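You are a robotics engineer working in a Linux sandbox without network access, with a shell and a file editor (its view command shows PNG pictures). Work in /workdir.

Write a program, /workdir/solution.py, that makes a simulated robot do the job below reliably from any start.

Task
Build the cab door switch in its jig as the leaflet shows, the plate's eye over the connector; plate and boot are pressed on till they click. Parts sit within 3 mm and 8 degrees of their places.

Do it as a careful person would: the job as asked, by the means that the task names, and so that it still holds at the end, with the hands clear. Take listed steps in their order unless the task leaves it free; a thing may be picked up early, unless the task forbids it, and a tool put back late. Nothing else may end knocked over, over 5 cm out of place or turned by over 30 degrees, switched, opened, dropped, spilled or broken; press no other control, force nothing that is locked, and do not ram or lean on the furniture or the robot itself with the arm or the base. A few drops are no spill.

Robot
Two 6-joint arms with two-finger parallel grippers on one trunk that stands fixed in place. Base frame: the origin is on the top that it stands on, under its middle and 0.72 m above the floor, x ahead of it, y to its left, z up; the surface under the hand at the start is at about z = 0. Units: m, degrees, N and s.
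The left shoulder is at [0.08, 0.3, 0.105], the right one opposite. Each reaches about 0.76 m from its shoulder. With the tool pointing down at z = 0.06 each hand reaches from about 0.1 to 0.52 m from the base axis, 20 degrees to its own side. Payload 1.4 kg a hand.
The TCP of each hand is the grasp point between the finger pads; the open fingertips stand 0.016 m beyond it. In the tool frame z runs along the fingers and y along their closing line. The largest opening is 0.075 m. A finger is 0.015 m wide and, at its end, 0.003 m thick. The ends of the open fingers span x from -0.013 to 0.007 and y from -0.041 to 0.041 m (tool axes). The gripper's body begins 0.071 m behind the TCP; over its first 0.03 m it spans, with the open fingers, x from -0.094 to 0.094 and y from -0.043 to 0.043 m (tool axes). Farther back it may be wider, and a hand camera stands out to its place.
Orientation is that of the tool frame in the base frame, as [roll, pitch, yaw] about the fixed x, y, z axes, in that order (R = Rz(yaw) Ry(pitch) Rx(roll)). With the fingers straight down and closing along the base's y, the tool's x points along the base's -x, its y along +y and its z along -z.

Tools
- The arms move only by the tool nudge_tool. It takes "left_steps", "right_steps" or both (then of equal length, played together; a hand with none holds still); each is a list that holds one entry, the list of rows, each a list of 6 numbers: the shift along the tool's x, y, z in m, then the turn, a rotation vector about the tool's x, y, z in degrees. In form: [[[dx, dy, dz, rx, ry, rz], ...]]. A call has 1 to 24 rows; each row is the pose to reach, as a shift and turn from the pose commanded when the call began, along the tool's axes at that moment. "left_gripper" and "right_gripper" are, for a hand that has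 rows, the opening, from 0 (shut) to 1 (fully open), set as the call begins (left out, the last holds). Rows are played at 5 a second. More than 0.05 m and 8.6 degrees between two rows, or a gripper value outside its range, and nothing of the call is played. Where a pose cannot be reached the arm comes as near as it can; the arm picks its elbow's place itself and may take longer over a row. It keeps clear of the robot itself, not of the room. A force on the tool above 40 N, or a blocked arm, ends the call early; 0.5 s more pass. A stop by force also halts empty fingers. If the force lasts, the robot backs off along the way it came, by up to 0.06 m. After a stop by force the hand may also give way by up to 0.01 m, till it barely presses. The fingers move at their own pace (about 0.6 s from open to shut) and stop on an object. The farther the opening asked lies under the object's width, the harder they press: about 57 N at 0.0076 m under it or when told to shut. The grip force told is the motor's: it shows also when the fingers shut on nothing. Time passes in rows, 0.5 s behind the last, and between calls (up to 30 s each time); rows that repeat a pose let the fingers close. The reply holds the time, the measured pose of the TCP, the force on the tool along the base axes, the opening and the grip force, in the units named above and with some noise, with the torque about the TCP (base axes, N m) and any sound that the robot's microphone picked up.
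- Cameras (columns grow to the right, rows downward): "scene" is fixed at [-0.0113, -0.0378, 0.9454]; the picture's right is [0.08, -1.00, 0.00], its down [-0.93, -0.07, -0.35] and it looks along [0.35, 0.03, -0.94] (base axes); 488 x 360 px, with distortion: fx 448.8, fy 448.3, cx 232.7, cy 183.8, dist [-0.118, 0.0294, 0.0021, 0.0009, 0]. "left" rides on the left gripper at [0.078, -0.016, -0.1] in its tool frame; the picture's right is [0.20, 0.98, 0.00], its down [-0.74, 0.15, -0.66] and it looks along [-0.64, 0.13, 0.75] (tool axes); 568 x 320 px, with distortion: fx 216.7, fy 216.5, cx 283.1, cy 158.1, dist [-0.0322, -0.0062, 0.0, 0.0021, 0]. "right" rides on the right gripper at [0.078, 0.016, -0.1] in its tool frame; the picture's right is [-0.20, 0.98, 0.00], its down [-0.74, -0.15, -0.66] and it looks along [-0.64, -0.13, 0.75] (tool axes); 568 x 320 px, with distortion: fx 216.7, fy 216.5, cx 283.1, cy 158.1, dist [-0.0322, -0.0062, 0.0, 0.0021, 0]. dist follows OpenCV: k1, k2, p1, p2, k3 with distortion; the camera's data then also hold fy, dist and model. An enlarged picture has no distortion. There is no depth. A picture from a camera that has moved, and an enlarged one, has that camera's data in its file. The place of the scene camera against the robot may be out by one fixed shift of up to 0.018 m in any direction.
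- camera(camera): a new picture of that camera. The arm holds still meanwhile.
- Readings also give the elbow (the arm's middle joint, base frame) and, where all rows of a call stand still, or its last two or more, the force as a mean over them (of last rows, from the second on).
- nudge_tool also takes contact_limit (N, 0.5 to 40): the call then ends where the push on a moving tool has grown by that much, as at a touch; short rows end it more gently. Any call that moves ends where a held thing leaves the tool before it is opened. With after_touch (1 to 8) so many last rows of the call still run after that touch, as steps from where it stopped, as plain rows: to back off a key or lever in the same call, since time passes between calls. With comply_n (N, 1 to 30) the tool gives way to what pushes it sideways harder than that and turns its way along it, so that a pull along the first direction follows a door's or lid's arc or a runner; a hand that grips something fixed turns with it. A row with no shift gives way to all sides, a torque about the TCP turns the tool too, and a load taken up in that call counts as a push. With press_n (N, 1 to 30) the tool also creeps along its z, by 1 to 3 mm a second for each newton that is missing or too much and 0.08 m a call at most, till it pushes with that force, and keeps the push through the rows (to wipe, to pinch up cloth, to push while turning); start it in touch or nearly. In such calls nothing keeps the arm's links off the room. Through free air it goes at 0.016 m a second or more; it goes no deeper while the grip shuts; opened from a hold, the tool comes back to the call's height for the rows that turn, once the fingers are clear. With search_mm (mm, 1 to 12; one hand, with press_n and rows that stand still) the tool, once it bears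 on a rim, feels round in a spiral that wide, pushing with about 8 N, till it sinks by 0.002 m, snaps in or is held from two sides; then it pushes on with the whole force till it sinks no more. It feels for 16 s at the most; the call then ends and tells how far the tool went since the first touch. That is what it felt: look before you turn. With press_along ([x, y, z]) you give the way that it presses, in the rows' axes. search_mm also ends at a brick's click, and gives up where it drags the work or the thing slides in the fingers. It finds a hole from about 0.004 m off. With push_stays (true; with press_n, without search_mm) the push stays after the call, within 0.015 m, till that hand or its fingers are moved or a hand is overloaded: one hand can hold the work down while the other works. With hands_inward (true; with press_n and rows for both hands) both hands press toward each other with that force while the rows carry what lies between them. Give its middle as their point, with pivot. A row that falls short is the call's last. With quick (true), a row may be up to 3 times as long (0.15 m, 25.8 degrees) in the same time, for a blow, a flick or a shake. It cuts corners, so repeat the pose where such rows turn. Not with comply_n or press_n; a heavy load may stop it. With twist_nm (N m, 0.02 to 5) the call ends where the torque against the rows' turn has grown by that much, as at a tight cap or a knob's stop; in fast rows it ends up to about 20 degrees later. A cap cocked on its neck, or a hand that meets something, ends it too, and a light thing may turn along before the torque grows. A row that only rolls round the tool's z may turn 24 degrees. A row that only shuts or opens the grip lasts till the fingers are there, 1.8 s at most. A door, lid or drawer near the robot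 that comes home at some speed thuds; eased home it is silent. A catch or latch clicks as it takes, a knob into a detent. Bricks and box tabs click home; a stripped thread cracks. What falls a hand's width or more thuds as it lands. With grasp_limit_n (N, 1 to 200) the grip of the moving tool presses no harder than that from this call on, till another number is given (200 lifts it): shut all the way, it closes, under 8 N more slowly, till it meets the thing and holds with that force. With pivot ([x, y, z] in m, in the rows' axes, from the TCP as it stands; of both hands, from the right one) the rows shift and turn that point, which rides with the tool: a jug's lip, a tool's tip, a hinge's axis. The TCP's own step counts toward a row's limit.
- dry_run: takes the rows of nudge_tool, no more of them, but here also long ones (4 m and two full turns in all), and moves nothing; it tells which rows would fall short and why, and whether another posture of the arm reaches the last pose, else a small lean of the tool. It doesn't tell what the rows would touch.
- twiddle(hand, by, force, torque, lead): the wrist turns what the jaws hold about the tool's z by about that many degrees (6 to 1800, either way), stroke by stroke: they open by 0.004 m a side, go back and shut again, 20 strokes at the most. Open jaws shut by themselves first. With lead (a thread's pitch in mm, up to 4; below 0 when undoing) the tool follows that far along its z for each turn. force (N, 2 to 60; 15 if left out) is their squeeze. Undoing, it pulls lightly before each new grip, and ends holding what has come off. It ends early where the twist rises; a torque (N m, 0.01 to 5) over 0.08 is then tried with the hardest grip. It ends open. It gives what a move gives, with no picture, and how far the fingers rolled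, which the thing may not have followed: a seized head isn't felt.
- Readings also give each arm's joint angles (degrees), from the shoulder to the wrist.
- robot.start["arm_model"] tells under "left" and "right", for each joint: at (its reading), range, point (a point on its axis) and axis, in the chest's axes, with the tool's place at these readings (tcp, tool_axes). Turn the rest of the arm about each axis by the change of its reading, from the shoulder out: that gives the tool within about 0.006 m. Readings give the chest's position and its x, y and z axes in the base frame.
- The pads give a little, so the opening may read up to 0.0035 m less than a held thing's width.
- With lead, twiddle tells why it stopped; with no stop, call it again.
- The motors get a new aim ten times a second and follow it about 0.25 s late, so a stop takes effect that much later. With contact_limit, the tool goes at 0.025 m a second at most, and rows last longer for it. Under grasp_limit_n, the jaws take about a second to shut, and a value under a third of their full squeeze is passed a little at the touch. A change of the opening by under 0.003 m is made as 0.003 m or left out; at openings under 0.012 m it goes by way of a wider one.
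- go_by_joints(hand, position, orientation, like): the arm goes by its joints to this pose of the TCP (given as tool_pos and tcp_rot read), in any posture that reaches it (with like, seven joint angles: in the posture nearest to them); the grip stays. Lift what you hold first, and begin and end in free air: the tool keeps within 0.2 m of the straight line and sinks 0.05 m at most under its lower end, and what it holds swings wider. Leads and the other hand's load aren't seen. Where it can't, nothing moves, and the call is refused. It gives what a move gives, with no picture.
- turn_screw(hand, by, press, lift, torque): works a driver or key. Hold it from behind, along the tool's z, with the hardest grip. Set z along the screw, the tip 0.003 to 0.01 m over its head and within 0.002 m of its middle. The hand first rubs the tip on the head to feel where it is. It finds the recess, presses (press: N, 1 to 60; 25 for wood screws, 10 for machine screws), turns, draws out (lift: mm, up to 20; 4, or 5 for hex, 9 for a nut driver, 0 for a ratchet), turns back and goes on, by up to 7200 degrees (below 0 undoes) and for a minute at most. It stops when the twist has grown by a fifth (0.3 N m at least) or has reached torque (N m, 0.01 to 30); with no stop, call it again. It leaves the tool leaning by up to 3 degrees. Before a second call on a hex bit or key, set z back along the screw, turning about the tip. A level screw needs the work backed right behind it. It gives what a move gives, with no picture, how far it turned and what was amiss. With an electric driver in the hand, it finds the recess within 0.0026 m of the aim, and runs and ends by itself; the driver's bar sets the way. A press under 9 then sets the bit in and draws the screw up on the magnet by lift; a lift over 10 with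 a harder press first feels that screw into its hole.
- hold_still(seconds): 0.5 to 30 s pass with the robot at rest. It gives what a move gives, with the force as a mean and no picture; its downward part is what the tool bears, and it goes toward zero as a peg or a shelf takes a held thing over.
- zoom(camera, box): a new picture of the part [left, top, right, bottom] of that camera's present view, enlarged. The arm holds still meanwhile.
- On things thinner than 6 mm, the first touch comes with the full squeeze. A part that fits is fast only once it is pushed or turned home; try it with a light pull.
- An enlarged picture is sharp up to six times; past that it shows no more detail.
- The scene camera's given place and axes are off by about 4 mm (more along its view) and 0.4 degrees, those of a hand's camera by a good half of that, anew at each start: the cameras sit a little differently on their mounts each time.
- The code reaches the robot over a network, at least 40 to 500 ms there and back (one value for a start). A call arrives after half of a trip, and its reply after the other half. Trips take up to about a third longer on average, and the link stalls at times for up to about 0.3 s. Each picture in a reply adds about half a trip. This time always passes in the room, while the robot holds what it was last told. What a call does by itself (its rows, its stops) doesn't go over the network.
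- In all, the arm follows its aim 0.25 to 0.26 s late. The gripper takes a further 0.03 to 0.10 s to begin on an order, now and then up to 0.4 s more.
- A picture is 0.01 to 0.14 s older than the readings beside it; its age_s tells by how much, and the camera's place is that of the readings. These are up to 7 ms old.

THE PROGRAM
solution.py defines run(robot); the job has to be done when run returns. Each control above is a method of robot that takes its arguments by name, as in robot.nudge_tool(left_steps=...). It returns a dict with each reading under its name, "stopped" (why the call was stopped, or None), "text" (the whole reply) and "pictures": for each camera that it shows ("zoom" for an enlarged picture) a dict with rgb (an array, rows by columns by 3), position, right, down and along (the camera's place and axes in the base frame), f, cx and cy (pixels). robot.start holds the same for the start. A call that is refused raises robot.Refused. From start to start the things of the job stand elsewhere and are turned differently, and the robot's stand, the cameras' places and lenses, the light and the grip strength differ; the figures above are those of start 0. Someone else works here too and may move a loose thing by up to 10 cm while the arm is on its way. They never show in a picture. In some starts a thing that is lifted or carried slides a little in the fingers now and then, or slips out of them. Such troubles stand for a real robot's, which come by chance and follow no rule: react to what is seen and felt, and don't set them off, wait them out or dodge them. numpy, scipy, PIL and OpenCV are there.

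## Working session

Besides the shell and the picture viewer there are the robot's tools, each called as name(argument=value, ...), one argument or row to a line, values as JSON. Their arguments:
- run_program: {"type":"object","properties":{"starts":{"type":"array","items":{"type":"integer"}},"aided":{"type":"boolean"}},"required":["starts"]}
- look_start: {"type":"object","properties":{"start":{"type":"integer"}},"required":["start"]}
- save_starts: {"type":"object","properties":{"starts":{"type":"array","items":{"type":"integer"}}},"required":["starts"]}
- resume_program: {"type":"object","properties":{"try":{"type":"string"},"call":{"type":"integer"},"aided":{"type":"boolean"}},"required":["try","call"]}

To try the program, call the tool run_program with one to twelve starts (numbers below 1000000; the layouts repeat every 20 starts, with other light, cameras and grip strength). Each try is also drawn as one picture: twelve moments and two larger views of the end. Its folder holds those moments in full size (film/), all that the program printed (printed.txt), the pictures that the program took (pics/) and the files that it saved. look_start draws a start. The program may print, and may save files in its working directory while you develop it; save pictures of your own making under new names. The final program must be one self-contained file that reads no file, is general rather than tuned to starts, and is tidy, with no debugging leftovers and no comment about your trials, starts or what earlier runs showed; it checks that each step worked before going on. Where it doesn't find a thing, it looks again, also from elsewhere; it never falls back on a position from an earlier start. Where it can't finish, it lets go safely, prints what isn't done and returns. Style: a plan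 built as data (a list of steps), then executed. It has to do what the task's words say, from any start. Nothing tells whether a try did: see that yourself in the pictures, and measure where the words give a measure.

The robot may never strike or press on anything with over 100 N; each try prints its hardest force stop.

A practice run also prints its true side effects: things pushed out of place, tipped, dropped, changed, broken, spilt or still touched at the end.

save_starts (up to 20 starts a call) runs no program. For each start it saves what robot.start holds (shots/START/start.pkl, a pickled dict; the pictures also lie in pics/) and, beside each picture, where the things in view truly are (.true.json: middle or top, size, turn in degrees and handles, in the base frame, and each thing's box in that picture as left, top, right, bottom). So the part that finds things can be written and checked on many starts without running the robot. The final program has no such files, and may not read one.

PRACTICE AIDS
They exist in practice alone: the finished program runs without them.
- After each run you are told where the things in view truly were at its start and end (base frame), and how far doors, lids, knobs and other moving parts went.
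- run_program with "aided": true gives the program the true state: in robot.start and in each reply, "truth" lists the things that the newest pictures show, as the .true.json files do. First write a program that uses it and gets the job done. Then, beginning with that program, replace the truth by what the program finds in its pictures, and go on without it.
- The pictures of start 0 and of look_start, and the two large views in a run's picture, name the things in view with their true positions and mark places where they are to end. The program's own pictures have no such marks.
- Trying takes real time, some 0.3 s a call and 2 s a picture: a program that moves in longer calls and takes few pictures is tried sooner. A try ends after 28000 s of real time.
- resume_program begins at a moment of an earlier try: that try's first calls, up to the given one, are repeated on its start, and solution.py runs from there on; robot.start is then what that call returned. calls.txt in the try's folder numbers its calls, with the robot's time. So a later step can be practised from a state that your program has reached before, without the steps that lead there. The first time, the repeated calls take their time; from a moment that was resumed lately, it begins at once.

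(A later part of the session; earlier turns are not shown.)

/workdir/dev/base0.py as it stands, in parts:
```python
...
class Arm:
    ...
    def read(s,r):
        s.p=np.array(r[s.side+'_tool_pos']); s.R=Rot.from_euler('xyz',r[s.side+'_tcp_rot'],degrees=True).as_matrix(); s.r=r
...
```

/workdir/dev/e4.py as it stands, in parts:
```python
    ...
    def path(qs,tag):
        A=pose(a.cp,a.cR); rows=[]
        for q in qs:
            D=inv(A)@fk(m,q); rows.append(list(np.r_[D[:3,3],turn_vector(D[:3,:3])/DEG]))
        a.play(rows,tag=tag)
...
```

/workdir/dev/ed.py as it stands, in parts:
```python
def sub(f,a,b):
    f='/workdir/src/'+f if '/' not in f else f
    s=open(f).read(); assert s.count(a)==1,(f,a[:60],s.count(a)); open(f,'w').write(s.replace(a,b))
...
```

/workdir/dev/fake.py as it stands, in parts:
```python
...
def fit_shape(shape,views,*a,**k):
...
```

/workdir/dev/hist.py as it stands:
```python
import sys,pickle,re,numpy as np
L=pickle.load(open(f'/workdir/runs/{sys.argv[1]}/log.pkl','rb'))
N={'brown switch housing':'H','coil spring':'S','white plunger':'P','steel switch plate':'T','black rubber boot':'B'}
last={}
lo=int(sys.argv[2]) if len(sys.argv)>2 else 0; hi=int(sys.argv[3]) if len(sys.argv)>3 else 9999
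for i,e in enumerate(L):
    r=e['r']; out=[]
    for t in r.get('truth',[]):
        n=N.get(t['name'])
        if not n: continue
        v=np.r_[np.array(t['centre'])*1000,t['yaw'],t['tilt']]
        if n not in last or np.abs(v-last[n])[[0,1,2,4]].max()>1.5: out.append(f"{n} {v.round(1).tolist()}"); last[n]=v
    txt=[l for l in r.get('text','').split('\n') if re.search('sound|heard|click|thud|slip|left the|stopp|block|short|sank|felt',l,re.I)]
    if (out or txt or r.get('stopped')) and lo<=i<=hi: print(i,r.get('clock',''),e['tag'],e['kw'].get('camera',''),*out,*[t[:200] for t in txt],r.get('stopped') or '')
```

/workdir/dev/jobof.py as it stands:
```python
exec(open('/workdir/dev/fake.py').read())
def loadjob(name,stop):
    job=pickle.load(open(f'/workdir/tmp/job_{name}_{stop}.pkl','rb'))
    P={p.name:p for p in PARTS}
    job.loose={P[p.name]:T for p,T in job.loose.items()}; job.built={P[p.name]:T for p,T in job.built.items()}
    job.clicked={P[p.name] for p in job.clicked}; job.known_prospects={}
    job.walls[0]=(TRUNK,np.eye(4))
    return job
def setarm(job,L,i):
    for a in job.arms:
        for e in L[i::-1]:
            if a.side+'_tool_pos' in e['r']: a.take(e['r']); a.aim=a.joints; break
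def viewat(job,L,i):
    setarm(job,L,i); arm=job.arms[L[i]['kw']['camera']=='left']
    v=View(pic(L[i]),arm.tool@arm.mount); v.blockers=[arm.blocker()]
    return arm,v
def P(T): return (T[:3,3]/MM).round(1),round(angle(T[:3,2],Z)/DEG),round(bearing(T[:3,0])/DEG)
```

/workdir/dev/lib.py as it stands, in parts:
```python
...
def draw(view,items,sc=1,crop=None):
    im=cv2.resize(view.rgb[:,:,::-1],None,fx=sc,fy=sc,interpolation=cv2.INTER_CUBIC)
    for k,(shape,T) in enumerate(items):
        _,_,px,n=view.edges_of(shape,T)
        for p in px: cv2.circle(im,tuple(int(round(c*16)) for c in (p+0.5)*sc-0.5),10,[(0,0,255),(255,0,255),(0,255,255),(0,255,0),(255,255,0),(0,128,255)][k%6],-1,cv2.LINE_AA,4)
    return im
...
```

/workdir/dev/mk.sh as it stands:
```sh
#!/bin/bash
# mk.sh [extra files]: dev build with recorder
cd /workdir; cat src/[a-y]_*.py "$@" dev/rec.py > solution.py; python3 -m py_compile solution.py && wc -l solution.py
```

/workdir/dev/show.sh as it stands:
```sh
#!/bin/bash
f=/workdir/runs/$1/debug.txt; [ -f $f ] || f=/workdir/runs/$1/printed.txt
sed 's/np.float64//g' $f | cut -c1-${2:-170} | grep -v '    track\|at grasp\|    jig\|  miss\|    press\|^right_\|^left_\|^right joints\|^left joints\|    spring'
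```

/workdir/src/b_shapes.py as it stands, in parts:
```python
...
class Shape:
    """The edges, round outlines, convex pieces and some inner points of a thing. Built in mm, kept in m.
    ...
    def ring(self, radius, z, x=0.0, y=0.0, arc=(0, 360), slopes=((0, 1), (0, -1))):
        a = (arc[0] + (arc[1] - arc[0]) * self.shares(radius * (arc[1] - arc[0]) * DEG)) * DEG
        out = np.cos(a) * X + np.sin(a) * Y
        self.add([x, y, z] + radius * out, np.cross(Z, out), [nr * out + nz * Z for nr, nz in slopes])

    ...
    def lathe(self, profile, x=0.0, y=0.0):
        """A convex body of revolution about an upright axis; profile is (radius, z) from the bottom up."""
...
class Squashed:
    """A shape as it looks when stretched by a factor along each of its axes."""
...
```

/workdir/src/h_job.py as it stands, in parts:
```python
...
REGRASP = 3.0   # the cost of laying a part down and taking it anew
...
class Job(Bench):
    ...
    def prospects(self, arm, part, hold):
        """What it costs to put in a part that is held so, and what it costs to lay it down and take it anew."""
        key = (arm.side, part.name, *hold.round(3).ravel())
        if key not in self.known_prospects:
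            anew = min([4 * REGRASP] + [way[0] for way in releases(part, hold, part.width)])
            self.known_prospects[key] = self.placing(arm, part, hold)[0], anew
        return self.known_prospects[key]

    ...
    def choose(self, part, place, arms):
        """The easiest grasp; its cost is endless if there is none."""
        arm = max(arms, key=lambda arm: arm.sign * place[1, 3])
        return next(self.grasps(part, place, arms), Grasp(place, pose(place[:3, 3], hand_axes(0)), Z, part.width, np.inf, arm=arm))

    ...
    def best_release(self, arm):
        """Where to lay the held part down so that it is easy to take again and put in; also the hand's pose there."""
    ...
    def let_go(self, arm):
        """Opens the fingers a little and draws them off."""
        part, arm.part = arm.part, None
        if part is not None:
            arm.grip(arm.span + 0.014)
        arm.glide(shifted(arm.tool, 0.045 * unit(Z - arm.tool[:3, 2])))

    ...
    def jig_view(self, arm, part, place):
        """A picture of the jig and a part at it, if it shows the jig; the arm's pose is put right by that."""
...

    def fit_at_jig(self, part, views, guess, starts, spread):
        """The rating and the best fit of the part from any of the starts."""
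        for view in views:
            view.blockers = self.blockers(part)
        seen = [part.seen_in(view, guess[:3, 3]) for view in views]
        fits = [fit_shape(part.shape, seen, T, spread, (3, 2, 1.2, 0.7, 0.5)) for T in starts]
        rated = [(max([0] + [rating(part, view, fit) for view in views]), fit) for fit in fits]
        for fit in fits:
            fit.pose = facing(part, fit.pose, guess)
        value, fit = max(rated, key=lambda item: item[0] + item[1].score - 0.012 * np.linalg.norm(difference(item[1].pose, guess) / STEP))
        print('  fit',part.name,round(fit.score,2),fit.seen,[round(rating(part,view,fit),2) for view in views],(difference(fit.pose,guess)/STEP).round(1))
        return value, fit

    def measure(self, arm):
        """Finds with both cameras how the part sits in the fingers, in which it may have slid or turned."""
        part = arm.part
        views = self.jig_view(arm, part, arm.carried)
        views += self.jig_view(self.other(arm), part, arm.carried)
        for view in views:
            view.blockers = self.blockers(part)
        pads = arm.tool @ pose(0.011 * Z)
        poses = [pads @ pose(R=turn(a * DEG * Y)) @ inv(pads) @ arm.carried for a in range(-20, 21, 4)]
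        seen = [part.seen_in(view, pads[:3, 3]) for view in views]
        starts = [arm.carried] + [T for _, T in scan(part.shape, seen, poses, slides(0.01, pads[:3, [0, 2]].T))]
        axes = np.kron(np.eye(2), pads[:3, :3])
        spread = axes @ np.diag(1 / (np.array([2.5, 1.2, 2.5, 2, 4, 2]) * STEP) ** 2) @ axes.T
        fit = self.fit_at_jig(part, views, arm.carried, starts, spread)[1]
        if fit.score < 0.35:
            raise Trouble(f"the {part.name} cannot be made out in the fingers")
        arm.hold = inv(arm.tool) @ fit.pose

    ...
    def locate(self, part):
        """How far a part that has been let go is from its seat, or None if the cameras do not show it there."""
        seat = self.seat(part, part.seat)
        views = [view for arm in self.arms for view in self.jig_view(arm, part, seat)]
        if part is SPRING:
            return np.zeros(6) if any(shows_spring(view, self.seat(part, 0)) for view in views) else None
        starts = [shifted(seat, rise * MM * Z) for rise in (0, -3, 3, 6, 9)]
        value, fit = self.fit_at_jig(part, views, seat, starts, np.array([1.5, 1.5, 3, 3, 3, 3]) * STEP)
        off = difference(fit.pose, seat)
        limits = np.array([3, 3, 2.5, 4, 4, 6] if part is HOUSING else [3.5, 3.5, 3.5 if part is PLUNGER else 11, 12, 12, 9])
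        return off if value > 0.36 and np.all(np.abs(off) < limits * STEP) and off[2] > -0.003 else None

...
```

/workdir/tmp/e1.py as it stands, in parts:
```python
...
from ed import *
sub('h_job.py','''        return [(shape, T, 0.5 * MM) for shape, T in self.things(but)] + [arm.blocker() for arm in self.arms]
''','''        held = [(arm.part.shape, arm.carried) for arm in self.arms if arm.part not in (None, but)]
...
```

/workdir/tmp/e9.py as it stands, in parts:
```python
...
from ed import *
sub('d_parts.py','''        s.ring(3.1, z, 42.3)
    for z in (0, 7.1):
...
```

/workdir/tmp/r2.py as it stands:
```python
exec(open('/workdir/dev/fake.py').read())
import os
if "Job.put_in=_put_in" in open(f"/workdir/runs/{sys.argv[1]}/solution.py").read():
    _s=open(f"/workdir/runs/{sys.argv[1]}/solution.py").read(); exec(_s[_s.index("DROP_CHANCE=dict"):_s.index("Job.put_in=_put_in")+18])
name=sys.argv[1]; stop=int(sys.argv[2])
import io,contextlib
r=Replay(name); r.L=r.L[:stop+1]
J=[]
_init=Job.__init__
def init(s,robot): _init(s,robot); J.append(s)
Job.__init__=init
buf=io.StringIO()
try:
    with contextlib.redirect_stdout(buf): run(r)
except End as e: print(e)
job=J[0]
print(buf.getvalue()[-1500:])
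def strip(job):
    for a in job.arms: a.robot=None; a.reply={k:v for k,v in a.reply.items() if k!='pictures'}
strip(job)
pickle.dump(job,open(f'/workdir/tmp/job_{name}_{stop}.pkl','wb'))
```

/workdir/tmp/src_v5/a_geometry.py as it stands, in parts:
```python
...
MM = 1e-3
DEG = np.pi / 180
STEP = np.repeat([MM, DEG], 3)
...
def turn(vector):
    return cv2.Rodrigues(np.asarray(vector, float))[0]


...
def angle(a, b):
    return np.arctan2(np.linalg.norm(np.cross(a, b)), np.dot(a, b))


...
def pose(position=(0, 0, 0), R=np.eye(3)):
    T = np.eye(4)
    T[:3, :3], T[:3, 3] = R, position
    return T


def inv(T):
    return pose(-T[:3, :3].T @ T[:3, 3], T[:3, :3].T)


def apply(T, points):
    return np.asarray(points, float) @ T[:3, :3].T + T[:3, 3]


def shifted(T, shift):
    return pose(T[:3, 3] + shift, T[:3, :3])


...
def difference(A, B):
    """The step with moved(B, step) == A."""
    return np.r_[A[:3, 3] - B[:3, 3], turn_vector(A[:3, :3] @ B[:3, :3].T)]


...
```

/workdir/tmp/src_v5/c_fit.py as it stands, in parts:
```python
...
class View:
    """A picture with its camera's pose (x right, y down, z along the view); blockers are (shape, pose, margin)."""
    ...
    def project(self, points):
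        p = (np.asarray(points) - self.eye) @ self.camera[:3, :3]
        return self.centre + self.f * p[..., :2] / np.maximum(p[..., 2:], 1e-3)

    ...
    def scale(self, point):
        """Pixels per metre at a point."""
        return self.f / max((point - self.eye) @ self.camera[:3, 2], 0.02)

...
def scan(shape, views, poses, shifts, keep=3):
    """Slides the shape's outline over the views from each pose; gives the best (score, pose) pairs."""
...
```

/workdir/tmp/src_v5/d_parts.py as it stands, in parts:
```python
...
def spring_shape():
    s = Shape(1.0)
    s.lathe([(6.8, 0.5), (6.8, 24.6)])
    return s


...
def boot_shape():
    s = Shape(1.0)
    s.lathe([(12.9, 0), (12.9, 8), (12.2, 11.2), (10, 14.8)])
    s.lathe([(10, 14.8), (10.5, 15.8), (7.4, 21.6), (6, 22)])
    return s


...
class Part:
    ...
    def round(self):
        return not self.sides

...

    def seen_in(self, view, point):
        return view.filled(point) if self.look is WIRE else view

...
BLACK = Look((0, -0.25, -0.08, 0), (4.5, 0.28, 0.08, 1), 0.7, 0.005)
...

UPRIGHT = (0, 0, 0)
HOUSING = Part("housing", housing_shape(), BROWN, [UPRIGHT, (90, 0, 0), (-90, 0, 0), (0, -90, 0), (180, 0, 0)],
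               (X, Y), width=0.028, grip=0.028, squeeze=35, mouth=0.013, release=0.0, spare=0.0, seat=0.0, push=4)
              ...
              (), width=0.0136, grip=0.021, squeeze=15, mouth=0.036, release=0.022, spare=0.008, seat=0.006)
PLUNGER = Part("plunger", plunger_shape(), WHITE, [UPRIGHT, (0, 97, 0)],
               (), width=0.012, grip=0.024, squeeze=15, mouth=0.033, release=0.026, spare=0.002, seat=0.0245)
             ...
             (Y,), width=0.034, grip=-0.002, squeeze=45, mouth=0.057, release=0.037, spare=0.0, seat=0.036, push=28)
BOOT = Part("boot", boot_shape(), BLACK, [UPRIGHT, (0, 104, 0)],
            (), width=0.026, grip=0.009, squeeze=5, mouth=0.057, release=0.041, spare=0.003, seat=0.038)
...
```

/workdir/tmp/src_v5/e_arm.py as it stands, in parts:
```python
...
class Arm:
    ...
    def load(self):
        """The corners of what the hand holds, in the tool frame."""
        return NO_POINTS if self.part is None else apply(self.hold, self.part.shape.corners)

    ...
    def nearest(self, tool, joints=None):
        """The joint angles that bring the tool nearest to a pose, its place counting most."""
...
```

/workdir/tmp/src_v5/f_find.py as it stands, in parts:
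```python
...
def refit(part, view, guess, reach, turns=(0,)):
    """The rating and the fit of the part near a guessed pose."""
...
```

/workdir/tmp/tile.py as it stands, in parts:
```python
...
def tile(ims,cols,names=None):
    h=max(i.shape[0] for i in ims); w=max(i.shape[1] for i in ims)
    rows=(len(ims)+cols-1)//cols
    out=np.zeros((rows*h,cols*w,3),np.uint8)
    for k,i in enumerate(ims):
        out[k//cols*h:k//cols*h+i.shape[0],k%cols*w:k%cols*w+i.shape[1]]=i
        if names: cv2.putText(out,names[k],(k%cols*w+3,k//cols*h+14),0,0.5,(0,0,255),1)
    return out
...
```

```bash
cd /workdir; export OMP_NUM_THREADS=1 OPENBLAS_NUM_THREADS=1; cat > tmp/b4.py <<'EOF'
exec(open('/workdir/dev/fake.py').read())
C=pickle.load(open('tmp/boot_a.pkl','rb'))+pickle.load(open('tmp/boot_b.pkl','rb'))
ims=[]
for c in C:
    views=[View(*v) for v in c['views']]
    best=[]
    for sy in np.arange(0.7,1.01,0.04):
        for sx in (1,1.04,1.08,1.12,1.16):
            for sz in (1,):
                sh=Squashed(BOOT.shape,np.array([sx,sy,sz]))
                f=max((fit_shape(sh,views,T,c['spread'],(3,2,1.2,0.7,0.5)) for T in (c['fit'],c['guess'])),key=lambda f:f.score)
                best.append((f.score,sx,sy,sz,f))
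    b=max(best,key=first)
    print(c['name'],c['i'],round(c['opening']/MM,1),round(c['score'],2),np.round(b[:4],2),(difference(b[4].pose,c['fit'])/STEP).round(1),'closing',(c['tool'][:3,1]@c['fit'][:3,:3]).round(2),flush=True)
    if len(ims)<12 and c['score']<0.5:
        for v in views:
            im=draw(v,[(Squashed(BOOT.shape,np.array(b[1:4])),b[4].pose)],3); p=(v.project(apply(b[4].pose,BOOT.shape.middle))*3).astype(int)
            im=cv2.copyMakeBorder(im,200,200,200,200,cv2.BORDER_CONSTANT); ims.append((255*(im[p[1]:p[1]+400,p[0]:p[0]+400]/255.)**0.6).astype(np.uint8))
cv2.imwrite('tmp/a.png',np.vstack([np.hstack(ims[k:k+4]) for k in (0,4,8)]))
EOF
timeout 550 python3 tmp/b4.py 2>&1 | tail -30
```

```text
033_start231 278 20.4 0.54 [0.78 1.   0.82 1.  ] [ 1.  -0.3 -0.7  0.7 -0.7 -0.2] closing [-0.02  1.    0.  ]
033_start231 283 24.9 0.79 [0.73 1.04 0.98 1.  ] [ 0.5  0.4 -0.1  1.2 -0.9 -0. ] closing [-0.02  1.    0.  ]
033_start231 286 24.9 0.79 [0.75 1.   0.98 1.  ] [ 0.  -0.1  0.  -0.6 -0.3 -0. ] closing [-0.02  1.    0.01]
033_start233 292 20.2 0.44 [0.78 1.04 0.78 1.  ] [ 1.3  0.   0.1 -1.2  0.   0.5] closing [-0.  1.  0.]
033_start233 295 20.2 0.43 [0.74 1.04 0.78 1.  ] [ 1.5  0.2  0.1 -0.7 -0.1  0.2] closing [-0.    1.    0.01]
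033_start234 345 19.8 0.54 [0.73 1.   0.78 1.  ] [ 1.4 -0.6 -1.  -0.7  0.4 -0.6] closing [ 0.02  1.   -0.  ]
033_start234 348 19.8 0.5 [0.64 1.04 0.78 1.  ] [ 2.  -0.1 -1.3  0.3  0.1 -0.4] closing [ 0.02  1.   -0.01]
033_start234 351 24.5 0.59 [0.61 1.04 0.98 1.  ] [ 0.5  0.2 -0.3  0.5 -0.7 -0.1] closing [ 0.02  1.   -0.  ]
033_start234 354 25.1 0.69 [0.64 1.   0.98 1.  ] [ 0.  -0.1 -0.  -0.1 -0.2 -0. ] closing [0.02 1.   0.01]
033_start235 280 21.9 0.55 [0.71 1.   0.86 1.  ] [ 1.2 -0.2 -0.8 -0.4  0.2 -0.5] closing [0.06 1.   0.01]
033_start235 284 25.3 0.77 [0.78 1.   0.98 1.  ] [ 0.  -0.1  0.2  0.2 -0.7 -0. ] closing [0.06 1.   0.  ]
033_start235 288 25.3 0.78 [0.81 1.   0.98 1.  ] [ 0.   0.   0.   0.3 -0.3 -0. ] closing [0.06 1.   0.01]
033_start236 249 20.6 0.44 [0.69 1.   0.82 1.  ] [ 0.3 -1.5 -1.3 -1.   3.   0.4] closing [-0.01  1.    0.  ]
033_start236 253 25.0 0.68 [0.7  1.   0.98 1.  ] [ 0.2 -0.2 -0.  -0.6 -0.6 -0. ] closing [-0.01  1.   -0.  ]
033_start236 256 25.3 0.72 [0.66 1.   0.98 1.  ] [-0.1 -0.1 -0.  -0.4  0.  -0. ] closing [-0.01  1.    0.01]
033_start237 275 19.9 0.32 [0.65 1.   0.82 1.  ] [-0.3  1.3  0.3 -0.5  0.4 -0.4] closing [0.06 1.   0.01]
033_start237 309 19.9 0.5 [0.7  1.   0.82 1.  ] [-0.2  1.3 -0.5 -1.1  1.   0.4] closing [-0.04  1.    0.02]
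033_start237 312 19.9 0.5 [0.7  1.   0.78 1.  ] [ 0.3  1.9 -0.7  0.1  0.2 -0.7] closing [-0.04  1.    0.04]
033_start239 242 20.6 0.38 [0.71 1.   0.78 1.  ] [ 1.3  0.1  0.2 -1.8  0.4  0.1] closing [ 0.06  1.   -0.  ]
033_start239 246 20.6 0.37 [0.63 1.   0.78 1.  ] [ 1.4  0.6 -0.   0.3 -0.8 -0.3] closing [ 0.06  1.   -0.01]
033_start240 242 20.4 0.46 [0.75 1.   0.82 1.  ] [ 0.5  0.3 -0.2 -1.3 -2.3  0.2] closing [-0.01  1.   -0.  ]
033_start240 246 20.4 0.56 [0.67 1.   0.82 1.  ] [ 1.2  1.1 -0.4 -1.3 -1.7  0.1] closing [-0.01  1.    0.  ]
033_start240 249 21.4 0.59 [0.66 1.   0.86 1.  ] [ 0.4  0.7 -0.1  0.8  0.2 -0.4] closing [-0.01  1.    0.01]
033_start241 281 21.8 0.43 [0.63 1.08 0.82 1.  ] [ 1.1 -1.5  0.9 -4.   0.7 -1.1] closing [ 0.03  1.   -0.03]
033_start241 284 21.8 0.52 [0.68 1.   0.82 1.  ] [ 1.3 -1.   0.1 -1.3  0.   0.3] closing [ 0.03  1.   -0.05]
033_start242 280 20.0 0.5 [0.73 1.   0.78 1.  ] [-0.8  0.8 -0.4  0.7 -0.1  0.1] closing [ 0.05  1.   -0.  ]
033_start242 283 20.0 0.54 [0.77 1.   0.82 1.  ] [-1.   1.3 -0.1  2.4 -1.8 -0.4] closing [0.05 1.   0.01]
```

View /workdir/tmp/a.png

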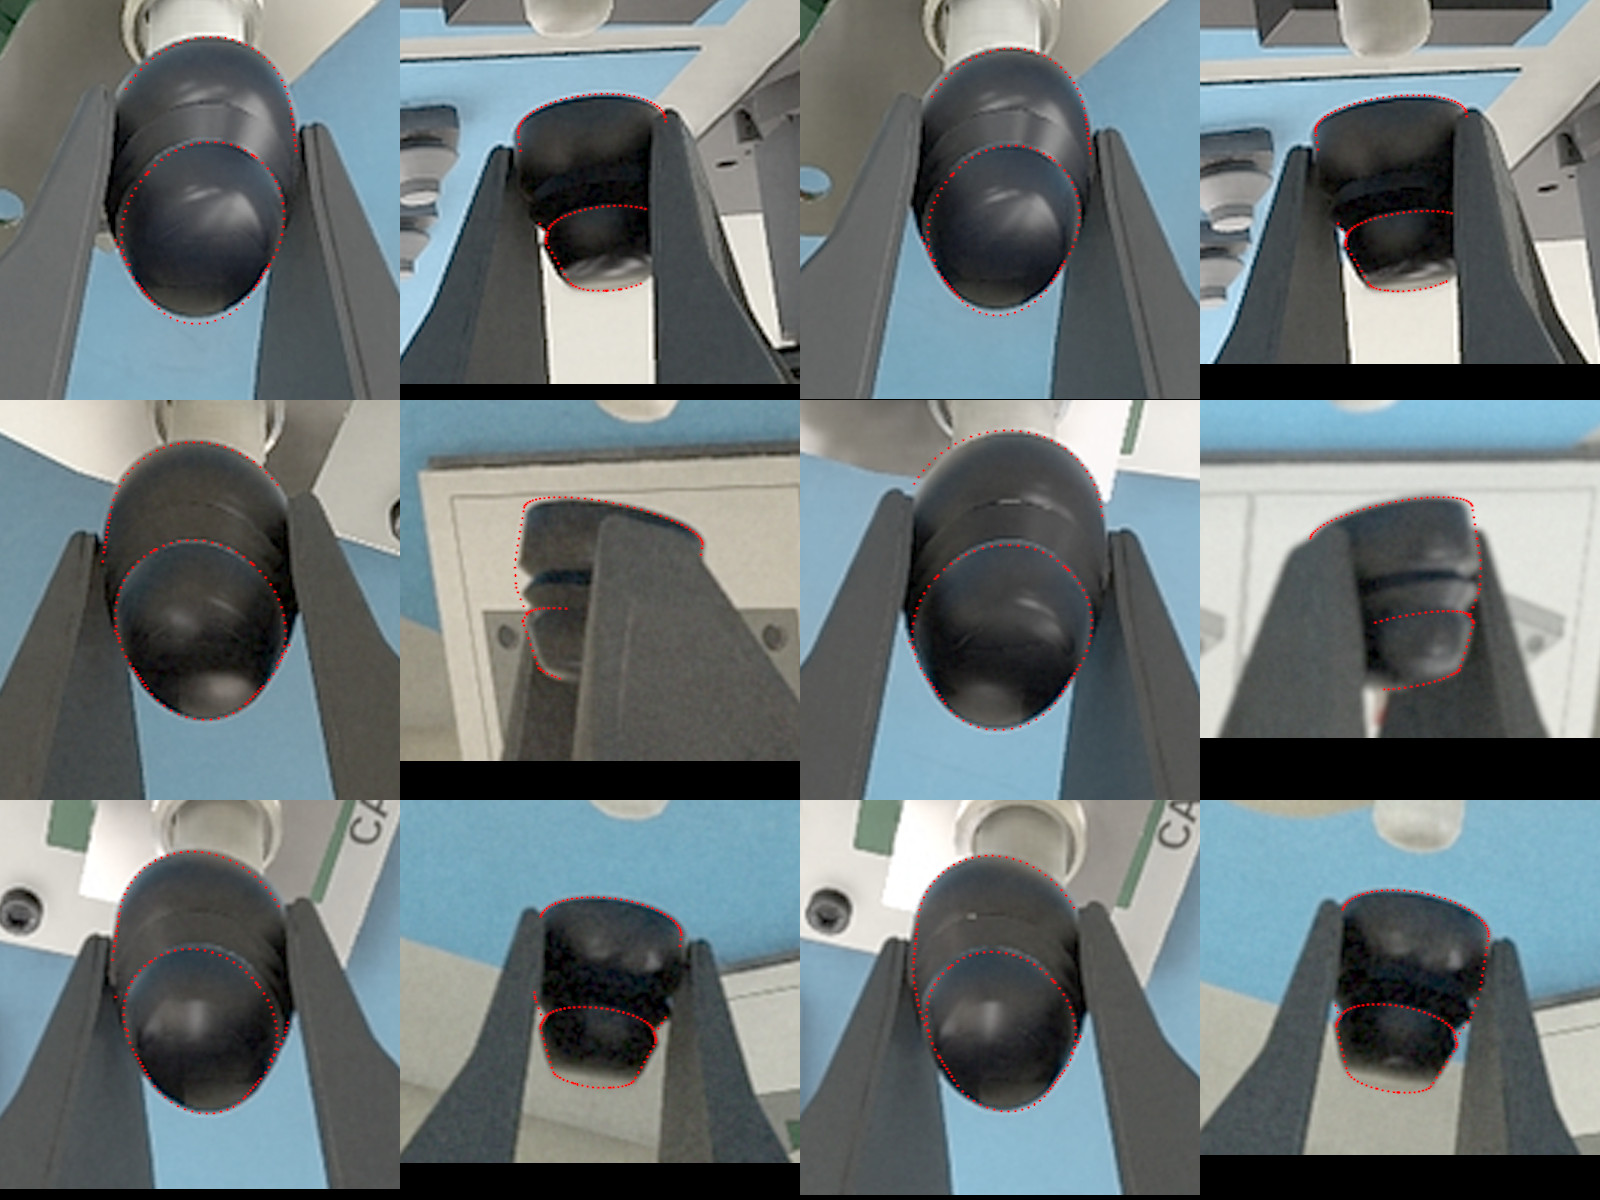

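```bash
cd /workdir; export OMP_NUM_THREADS=1 OPENBLAS_NUM_THREADS=1; (timeout 300 python3 tmp/r2.py 033_start238 279 2>&1 | tail -3); cat > tmp/b5.py <<'EOF'
exec(open('/workdir/dev/jobof.py').read())
L=load('033_start238'); job=loadjob('033_start238',279)
T0=pose([0.233,-0.017,0.022],turn(np.pi*X))
ims=[]
for i in (261,264,276,279,283,287):
    arm,v=viewat(job,L,i)
    out=[]
    for r in (0,8.6,8.9,9.2,9.5,9.8):
      for z in (0,):
        s=boot_shape()
        if r: s.ring(r,z)
        BOOT.shape=s
        val,f=refit(BOOT,v,T0,0.012)
        out.append((r,round(float(val),2),round(f.score,2)))
        if r==9.2: ims.append((255*(draw(v,[(s,f.pose)],1)/255.)**0.6).astype(np.uint8))
    print(i,out,P(f.pose))
cv2.imwrite('tmp/a.png',tile(ims,3,['']*6))
EOF
timeout 250 python3 tmp/b5.py 2>&1 | tail
```

```text
    track 0.59 0.59 [-3.5  1.2  1.5  3.1 -0.5  0.2]
    track 0.61 0.61 [ 2.2 -1.5  3.5  0.5 -0.8 -0.1]

261 [(0, 0.85, 0.85), (8.6, 0.66, 0.66), (8.9, 0.66, 0.66), (9.2, 0.86, 0.86), (9.5, 0.83, 0.83), (9.8, 0.77, 0.77)] (array([234. , -21.7,  17.7]), 178, 0)
264 [(0, 0.81, 0.81), (8.6, 0.73, 0.73), (8.9, 0.73, 0.73), (9.2, 0.9, 0.9), (9.5, 0.89, 0.89), (9.8, 0.83, 0.83)] (array([235.6, -20.5,  20.2]), 178, 0)
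276 [(0, 0.69, 0.69), (8.6, 0.52, 0.52), (8.9, 0.6, 0.6), (9.2, 0.67, 0.67), (9.5, 0.7, 0.7), (9.8, 0.71, 0.71)] (array([234.5, -15.2,  17.1]), 177, 0)
279 [(0, 0.9, 0.9), (8.6, 0.73, 0.73), (8.9, 0.66, 0.66), (9.2, 0.83, 0.83), (9.5, 0.86, 0.86), (9.8, 0.75, 0.75)] (array([236.7, -15.4,  18.5]), 178, 0)
283 [(0, 0.94, 0.94), (8.6, 0.78, 0.78), (8.9, 0.78, 0.78), (9.2, 0.86, 0.86), (9.5, 0.94, 0.94), (9.8, 0.91, 0.91)] (array([235.6, -15.5,  21.1]), 179, 0)
287 [(0, 0.73, 0.73), (8.6, 0.79, 0.79), (8.9, 0.79, 0.79), (9.2, 0.89, 0.89), (9.5, 0.94, 0.94), (9.8, 0.91, 0.91)] (array([235.6, -15.6,  21.3]), 179, 0)
```

View /workdir/tmp/a.png

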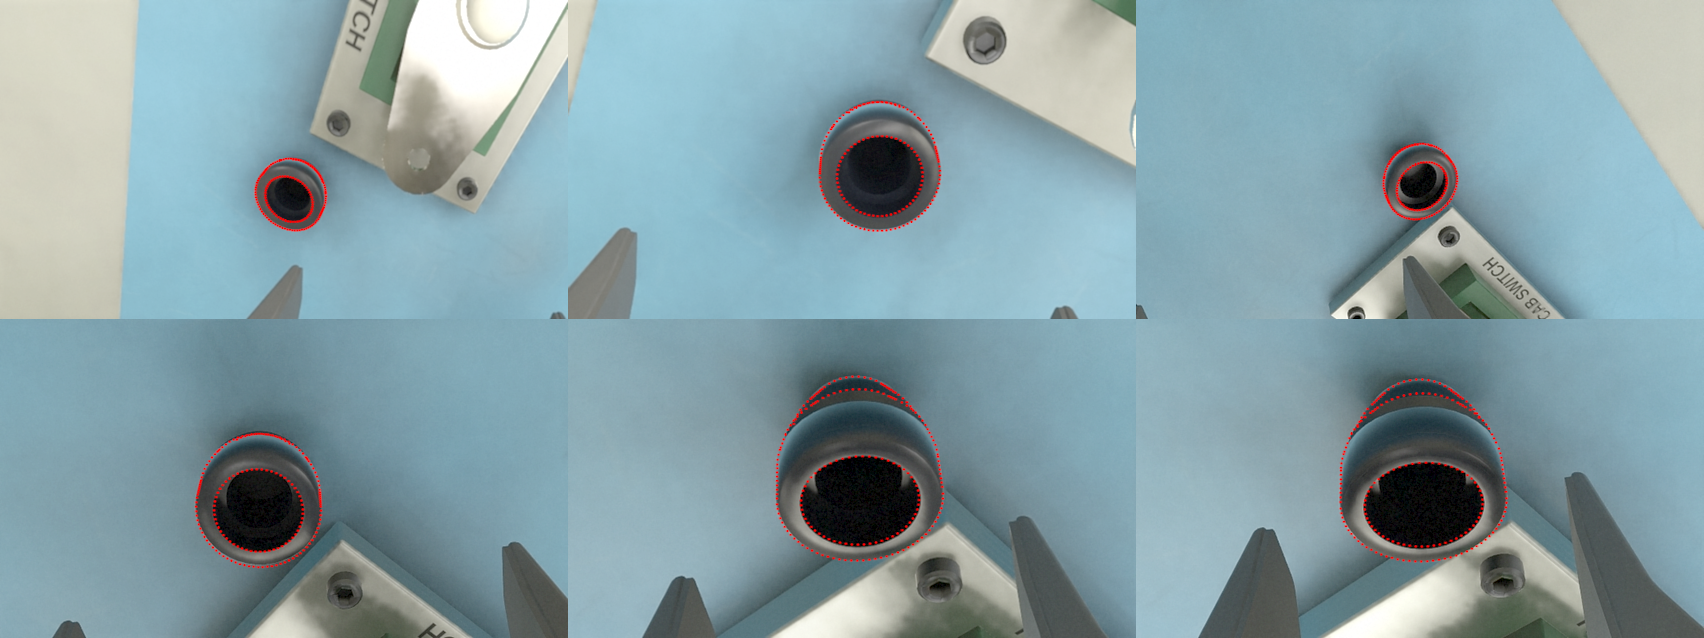

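```bash
cd /workdir; export OMP_NUM_THREADS=1 OPENBLAS_NUM_THREADS=1; cat > tmp/e5.py <<'EOF'
import sys; sys.path.insert(0,'dev')
from ed import *
sub('d_parts.py','''    s = Shape(1.0)
    s.lathe([(12.9, 0)''','''    s = Shape(1.0)
    s.ring(9.4, 0)
    s.marks = len(s.edges)
    s.lathe([(12.9, 0)''')
sub('d_parts.py','UPRIGHT = (0, 0, 0)','UPRIGHT, UPSIDE_DOWN = (0, 0, 0), (180, 0, 0)')
sub('d_parts.py','(0, -90, 0), (180, 0, 0)]','(0, -90, 0), UPSIDE_DOWN]')
sub('d_parts.py','[UPRIGHT, (0, 104, 0)]','[UPRIGHT, (0, 104, 0), UPSIDE_DOWN]')
sub('d_parts.py','[UPRIGHT, (0, 97, 0)]','[UPRIGHT, (0, 97, 0), UPSIDE_DOWN]')
sub('d_parts.py','''    def seen_in(self, view, point):''','''    def gripped(self, opening):
        """The shape as it looks between fingers this far apart; rubber gives."""
        return Squashed(self.shape, np.array([1, min(opening / self.width + 0.015, 1), 1])) if self.look is BLACK else self.shape

    def seen_in(self, view, point):''')
sub('h_job.py','''    def fit_at_jig(self, part, views, guess, starts, spread):
        """The rating and the best fit of the part from any of the starts."""''','''    def fit_at_jig(self, part, shape, views, guess, starts, spread):
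        """The rating and the best fit of the part's present shape from any of the starts."""''')
sub('h_job.py','fits = [fit_shape(part.shape, seen, T, spread,','fits = [fit_shape(shape, seen, T, spread,')
sub('h_job.py','''        part = arm.part
        views = self.jig_view(arm, part, arm.carried)''','''        part, shape = arm.part, arm.part.gripped(arm.opening)
        views = self.jig_view(arm, part, arm.carried)''')
sub('h_job.py','scan(part.shape, seen, poses,','scan(shape, seen, poses,')
sub('h_job.py','self.fit_at_jig(part, views, arm.carried','self.fit_at_jig(part, shape, views, arm.carried')
sub('h_job.py','self.fit_at_jig(part, views, seat','self.fit_at_jig(part, part.shape, views, seat')
EOF
python3 tmp/e5.py; cat > tmp/b6.py <<'EOF'
exec(open('/workdir/dev/jobof.py').read())
job=loadjob('033_start238',279)
for a in job.arms: a.fix=a.shift; a.mishaps=[]
for xy in ((0.233,-0.017),(0.365,0.075),(0.16,0.15),(0.3,-0.2)):
    T=pose([*xy,0.022],turn(np.pi*X)); job.loose={BOOT:T}
    for k in range(4):
        g=job.choose(BOOT,job.loose[BOOT],job.arms); arm=g.arm
        hold=inv(g.tool)@g.place
        pr=job.prospects(arm,BOOT,hold)
        print(xy,arm.side,round(g.cost,2),'tilt',round(angle(g.tool[:3,2],-Z)/DEG),(g.tool[:3,3]/MM).round(),np.round(pr,2))
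        if pr[0]<min(pr[1],2*REGRASP)+1.5: break
        arm.part,arm.hold,arm.span=BOOT,hold,0.021; arm.joints=arm.nearest(shifted(g.tool,0.035*Z)); del job.loose[BOOT]
        c,place,tool=job.best_release(arm); print('   down',round(c,2),P(place),'from',P(tool@hold),'pitch',round(angle(tool[:3,2],-Z)/DEG))
        arm.part=None; job.loose[BOOT]=place
EOF
timeout 500 python3 tmp/b6.py 2>&1 | tail -30
```

```text
(0.233, -0.017) left 7.12 tilt 29 [229. -21.  23.] [ inf 6.45]
   down 11.37 (array([159.7, -15.8,  14.5]), 104, 120) from (array([159.7, -15.8,  14.5]), 104, 120) pitch 47
(0.233, -0.017) right 4.46 tilt 22 [166. -27.  23.] [40.28  3.9 ]
   down 5.35 (array([165., -25.,   0.]), 0, 60) from (array([166. , -23.2,   7. ]), 33, 60) pitch 49
(0.233, -0.017) left 0.14 tilt 0 [165. -25.  20.] [0. 3.]
(0.365, 0.075) left 7.08 tilt 29 [364.  70.  23.] [ inf 6.45]
   down 11.33 (array([280.8, -69.7,  14.5]), 104, 150) from (array([280.8, -69.7,  14.5]), 104, 150) pitch 47
(0.365, 0.075) right 4.31 tilt 22 [292. -76.  23.] [40.28  3.9 ]
   down 5.36 (array([265., -75.,   0.]), 0, 30) from (array([266.8, -74. ,   7. ]), 33, 30) pitch 49
(0.365, 0.075) left 0.15 tilt 0 [265. -75.  20.] [0. 3.]
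(0.16, 0.15) left 7.02 tilt 29 [161. 145.  23.] [ inf 6.45]
   down 11.35 (array([170.3, 159.2,  14.5]), 104, 60) from (array([170.3, 159.2,  14.5]), 104, 60) pitch 47
(0.16, 0.15) left 4.28 tilt 22 [164. 148.  23.] [40.83  3.9 ]
   down 5.45 (array([165., 150.,   0.]), 0, -120) from (array([164. , 148.2,   7. ]), 33, -120) pitch 49
(0.16, 0.15) left 0.09 tilt 0 [165. 150.  20.] [0. 3.]
(0.3, -0.2) right 7.01 tilt 29 [ 305. -199.   23.] [ inf 6.45]
   down 11.2 (array([284.7, -84.2,  14.5]), 104, -120) from (array([284.7, -84.2,  14.5]), 104, -120) pitch 47
(0.3, -0.2) right 4.28 tilt 22 [291. -73.  23.] [40.28  3.9 ]
   down 5.36 (array([265., -75.,   0.]), 0, 30) from (array([266.8, -74. ,   7. ]), 33, 30) pitch 49
(0.3, -0.2) left 0.15 tilt 0 [265. -75.  20.] [0. 3.]
```

```bash
cd /workdir; sed -n 243,248p runs/033_start238/calls.txt; ls dev; echo "RESUME=('033_start238',244)" > tmp/res.py; bash dev/mk.sh tmp/res.py
```

```text
243 370.4 s dry_run
244 372.7 s nudge_tool
245 374.0 s nudge_tool
246 374.2 s dry_run
247 376.3 s nudge_tool
248 376.5 s dry_run
aid.py
base0.py
brief.sh
data.py
dims.py
drop_a.py
drop_b.py
e1.py
e2.py
e3.py
e4.py
e5.py
ed.py
fake.py
hist.py
inject.py
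jobof.py
lib.py
mk.sh
moves.py
names.py
rec.py
show.sh
t1.py
t2.py
t3.py
t4.py
util.py
2234 solution.py
```

resume_program(
  try="033_start238",
  call=244,
  aided=true,
)

```text
start 238: the program ran to its end; ended at 664 s after 136 calls; force stops 0; side effects: none; picture: runs/034_start238/film.png
truly, at the start (base frame, m): brown switch housing middle [0.14, -0.025, 0.018], turned -141.0 degrees; coil spring middle [0.254, 0.259, 0.013], turned 91.0 degrees; white plunger middle [0.308, -0.038, 0.015], turned -96.0 degrees; steel switch plate middle [0.196, 0.061, 0.006], turned -158.0 degrees; black rubber boot middle [0.267, -0.117, 0.011], turned -5.0 degrees; boot tip middle [0.338, 0.31, 0.018], slid to 0.0 (shut 0.0, open 0.004); grey switch cover middle [0.351, 0.306, 0.008], turned -16.0 degrees; boot tip middle [0.328, 0.38, 0.018], slid to 0.0 (shut 0.0, open 0.004); grey switch cover middle [0.342, 0.381, 0.008], turned 6.0 degrees; small kit board middle [0.288, 0.195, 0.011], turned -90.0 degrees; grey switch cover middle [0.241, 0.308, 0.008], turned 11.0 degrees; grey switch cover middle [0.232, 0.373, 0.008], turned -10.0 degrees; red thumb screw middle [0.368, 0.49, 0.024], turned -90.0 degrees; red thumb screw middle [0.368, 0.53, 0.024], turned -90.0 degrees; screw holder middle [0.368, 0.55, 0.008], turned -90.0 degrees; red thumb screw middle [0.368, 0.57, 0.024], turned -90.0 degrees
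truly, at the end (base frame, m): brown switch housing middle [0.268, 0.062, 0.03], turned -90.0 degrees; steel switch plate middle [0.268, 0.052, 0.047], turned -90.0 degrees; black rubber boot middle [0.268, 0.07, 0.061], turned 16.0 degrees; grey switch cover middle [0.241, 0.308, 0.008], turned 11.0 degrees; grey switch cover middle [0.232, 0.373, 0.008], turned -10.0 degrees; boot tip middle [0.328, 0.38, 0.018], slid to 0.0 (shut 0.0, open 0.004); boot tip middle [0.338, 0.31, 0.018], slid to 0.0 (shut 0.0, open 0.004); grey switch cover middle [0.342, 0.381, 0.008], turned 6.0 degrees; grey switch cover middle [0.351, 0.306, 0.008], turned -16.0 degrees; small kit board middle [0.288, 0.195, 0.011], turned -90.0 degrees; red thumb screw middle [0.368, 0.49, 0.024], turned -90.0 degrees; red thumb screw middle [0.368, 0.53, 0.024], turned -90.0 degrees; screw holder middle [0.368, 0.55, 0.008], turned -90.0 degrees; red thumb screw middle [0.368, 0.57, 0.024], turned -90.0 degrees; leaflet middle [0.537, 0.55, 0.133], turned -90.0 degrees; blue door switch middle [0.227, 0.741, 0.018], turned -90.0 degrees
truly, parts that move: boot tip slides from 0 (shut) to 4 (open) mm: 0 at the start, 0 to 0 on the way, 0 at the end
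EXC 0 troubles 2 The switch is built.
calls 381 pics 111 cpu 143
```

```bash
cd /workdir; bash dev/show.sh 034_start238 190 | sed -n '/live from/,$p' | head -60; python3 dev/hist.py 034_start238 244 400 | cut -c1-120
```

```text
--- live from 245 372.7 372.7
   !! left stopped in row 7 (left hand): the held thing left the tool; the commanded pose is now the measured one 
  the boot has slipped out of the fingers
  candidates boot [(0.63, [233.0, -14.0, 3.0], 1)]
  examine boot [(0.74, [234.0, -21.0, 20.0], 180, 0), (0.41, [234.0, -22.0, 8.0], 3, 0)]
  examine boot [(0.83, [235.0, -20.0, 22.0], 179, 0), (0.44, [234.0, -22.0, 8.0], 3, 0)]
grasp boot left 7.12 [231. -24.  22.] tilt 29 head -135
  opening 20.5 6.8
set down boot 11.0 [256. -70.  15.] 150 104 from 104 pitch 46
  examine boot [(0.54, [255.0, -67.0, 12.0], 100, 149), (0.43, [265.0, -73.0, 1.0], 3, 0)]
  examine boot [(0.62, [256.0, -67.0, 10.0], 98, 152), (0.44, [265.0, -73.0, 1.0], 3, 0)]
grasp boot right 3.68 [268. -74.  18.] tilt 29 head -31
  opening 20.5 6.7
  watch 0.88 [284. 222. 143.] 40
  fit boot 0.44 301 [(0.32), (0.32)] [-0.7 -0.  -3.9 -3.1  1.1 -0. ]
  the boot has moved too far in the fingers
set down boot 4.34 [365.  75.   0.] 60 0 from 24 pitch 49
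  examine boot [(0.78, [366.0, 70.0, -2.0], 3, 0), (0.31, [362.0, 70.0, 17.0], 179, 0)]
  examine boot [(0.76, [365.0, 68.0, -1.0], 2, 0), (0.34, [363.0, 69.0, 15.0], 177, 0)]
grasp boot left 0.21 [365.  69.  20.] tilt 0 head -45
  opening 21.1 6.2
  watch 1.5 [140. -28. 142.] 40
  fit boot 0.76 186 [(0.76), (0.44)] [ 0.6 -0.1  3.9  0.4  0.2  0. ]
  fit boot 0.65 197 [(0.65), (0.39)] [ 0.4 -0.  -0.4  1.5 -1.3  0.1]
  dipped [-1.   1.6 -5.2  2.1 -0.8  0. ] [0.2 0.7 0.2]
  lowered [ 0.3 -0.7  1.9  0.1 -0.4  0.3] [ 1.6 -0.5  0.3]
  lowered [ 0.3  0.5 -0.8  0.  -0.2 -0.1] [ 1.1 -0.2  1.7]
  fit boot 0.75 312 [(0.6), (0.65)] [ 0.3  0.2  2.3 -0.3 -2.9  0. ]
sits boot [ 0.3  0.2  2.3 -0.3 -2.9  0. ] False
press the boot till it clicks 620.0 631.3
  watch 0.59 [258. -94. 142.] 40
  touch [ 0.4 -0.   2.4 -0.1 -0.3  0.2] [-0.5  0.   2.9]
  fit boot 0.66 313 [(0.51), (0.55)] [-0.3  0.4  0.9  0.8 -0.9 -0. ]
sits boot [-0.3  0.4  0.9  0.8 -0.9 -0. ] True
take the hands away 641.0 651.3
The switch is built.
244 372.7 nudge_tool  B [233.0, -17.0, 11.0, 98.0, 180.0] stopped in row 7 (left hand): the held thing left the tool; th
279 465.4 nudge_tool  B [234.0, -19.0, 46.0, 99.0, 180.0] 
280  dry_run  B [235.0, -20.0, 48.0, 99.0, 180.0] 
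281 501.0 nudge_tool  B [253.0, -62.0, 46.0, -168.0, 119.0] 
282 504.7 nudge_tool  B [263.0, -73.0, 28.0, -132.0, 105.0] 
283 506.9 nudge_tool  B [263.0, -72.0, 12.0, -130.0, 104.0] 
284 508.1 nudge_tool  B [263.0, -71.0, 12.0, -128.0, 101.0] 
306 544.4 nudge_tool  B [262.0, -72.0, 45.0, -127.0, 101.0] 
308 550.4 nudge_tool  B [266.0, 20.0, 93.0, -16.0, 37.0] 
309 554.0 nudge_tool  B [266.0, 65.0, 87.0, 4.0, 6.0] 
315 562.5 nudge_tool  B [265.0, 65.0, 128.0, 4.0, 6.0] 
320 575.0 nudge_tool  B [365.0, 74.0, 36.0, 1.0, 26.0] 
321 577.2 nudge_tool  B [366.0, 75.0, 16.0, 1.0, 26.0] 
322 578.5 nudge_tool  B [362.0, 70.0, 11.0, 4.0, 0.0] 
345 610.5 nudge_tool  B [362.0, 70.0, 43.0, 4.0, 1.0] 
347 614.0 nudge_tool  B [269.0, 69.0, 98.0, 15.0, 1.0] 
352 622.7 nudge_tool  B [268.0, 70.0, 87.0, 16.0, 2.0] 
355 625.3 nudge_tool  B [267.0, 71.0, 74.0, 16.0, 2.0] 
356 627.0 nudge_tool  B [268.0, 69.0, 65.0, 16.0, 2.0] 
357 627.8 nudge_tool  B [268.0, 70.0, 63.0, 15.0, 3.0] 
358 629.0 nudge_tool  B [268.0, 70.0, 62.0, 16.0, 0.0] 
371 647.7 nudge_tool  heard: snap 
```

```bash
cd /workdir; export OMP_NUM_THREADS=1 OPENBLAS_NUM_THREADS=1; cat > tmp/b7.py <<'EOF'
exec(open('/workdir/dev/jobof.py').read())
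L=load('034_start238'); job=loadjob('033_start238',279)
T0=pose([0.256,-0.067,0.012],turn(150*DEG*Z)@turn(101*DEG*Y))
ims=[];names=[]
for i in [i for i in range(285,306) if L[i]['tag']=='zoom']:
    arm,v=viewat(job,L,i)
    val,f=max((refit(BOOT,v,T,0.02,(-10,-5,0,5,10)) for T in (T0,pose([0.256,-0.067,0.012],turn(-30*DEG*Z)@turn(-101*DEG*Y)))),key=first)
    print(i,round(val,2),round(f.score,2),P(f.pose))
    sc=max(1,round(130/(v.scale(f.pose[:3,3])*0.01)))
    im=draw(v,[(BOOT.shape,f.pose)],sc); p=(v.project(apply(f.pose,BOOT.shape.middle))*sc).astype(int)
    im=cv2.copyMakeBorder(im,260,260,260,260,cv2.BORDER_CONSTANT); ims.append((255*(im[p[1]:p[1]+520,p[0]:p[0]+520]/255.)**0.6).astype(np.uint8))
ims=(ims+ims)[:6]
cv2.imwrite('tmp/a.png',np.vstack([np.hstack(ims[k:k+3]) for k in (0,3)]))
EOF
timeout 250 python3 tmp/b7.py 2>&1 | tail
```

```text
290 0.41 0.41 (array([270. , -78.1,  12.9]), 96, 144)
293 0.39 0.39 (array([270.1, -77.6,  12.2]), 100, -38)
297 0.19 0.29 (array([267.2, -75. ,  11.4]), 100, -26)
299 0.24 0.33 (array([266.3, -71.8,  13.3]), 99, -35)
301 0.31 0.38 (array([264.7, -72.9,  10.7]), 98, -26)
303 0.4 0.41 (array([265. , -72.3,  12.9]), 103, 154)
```

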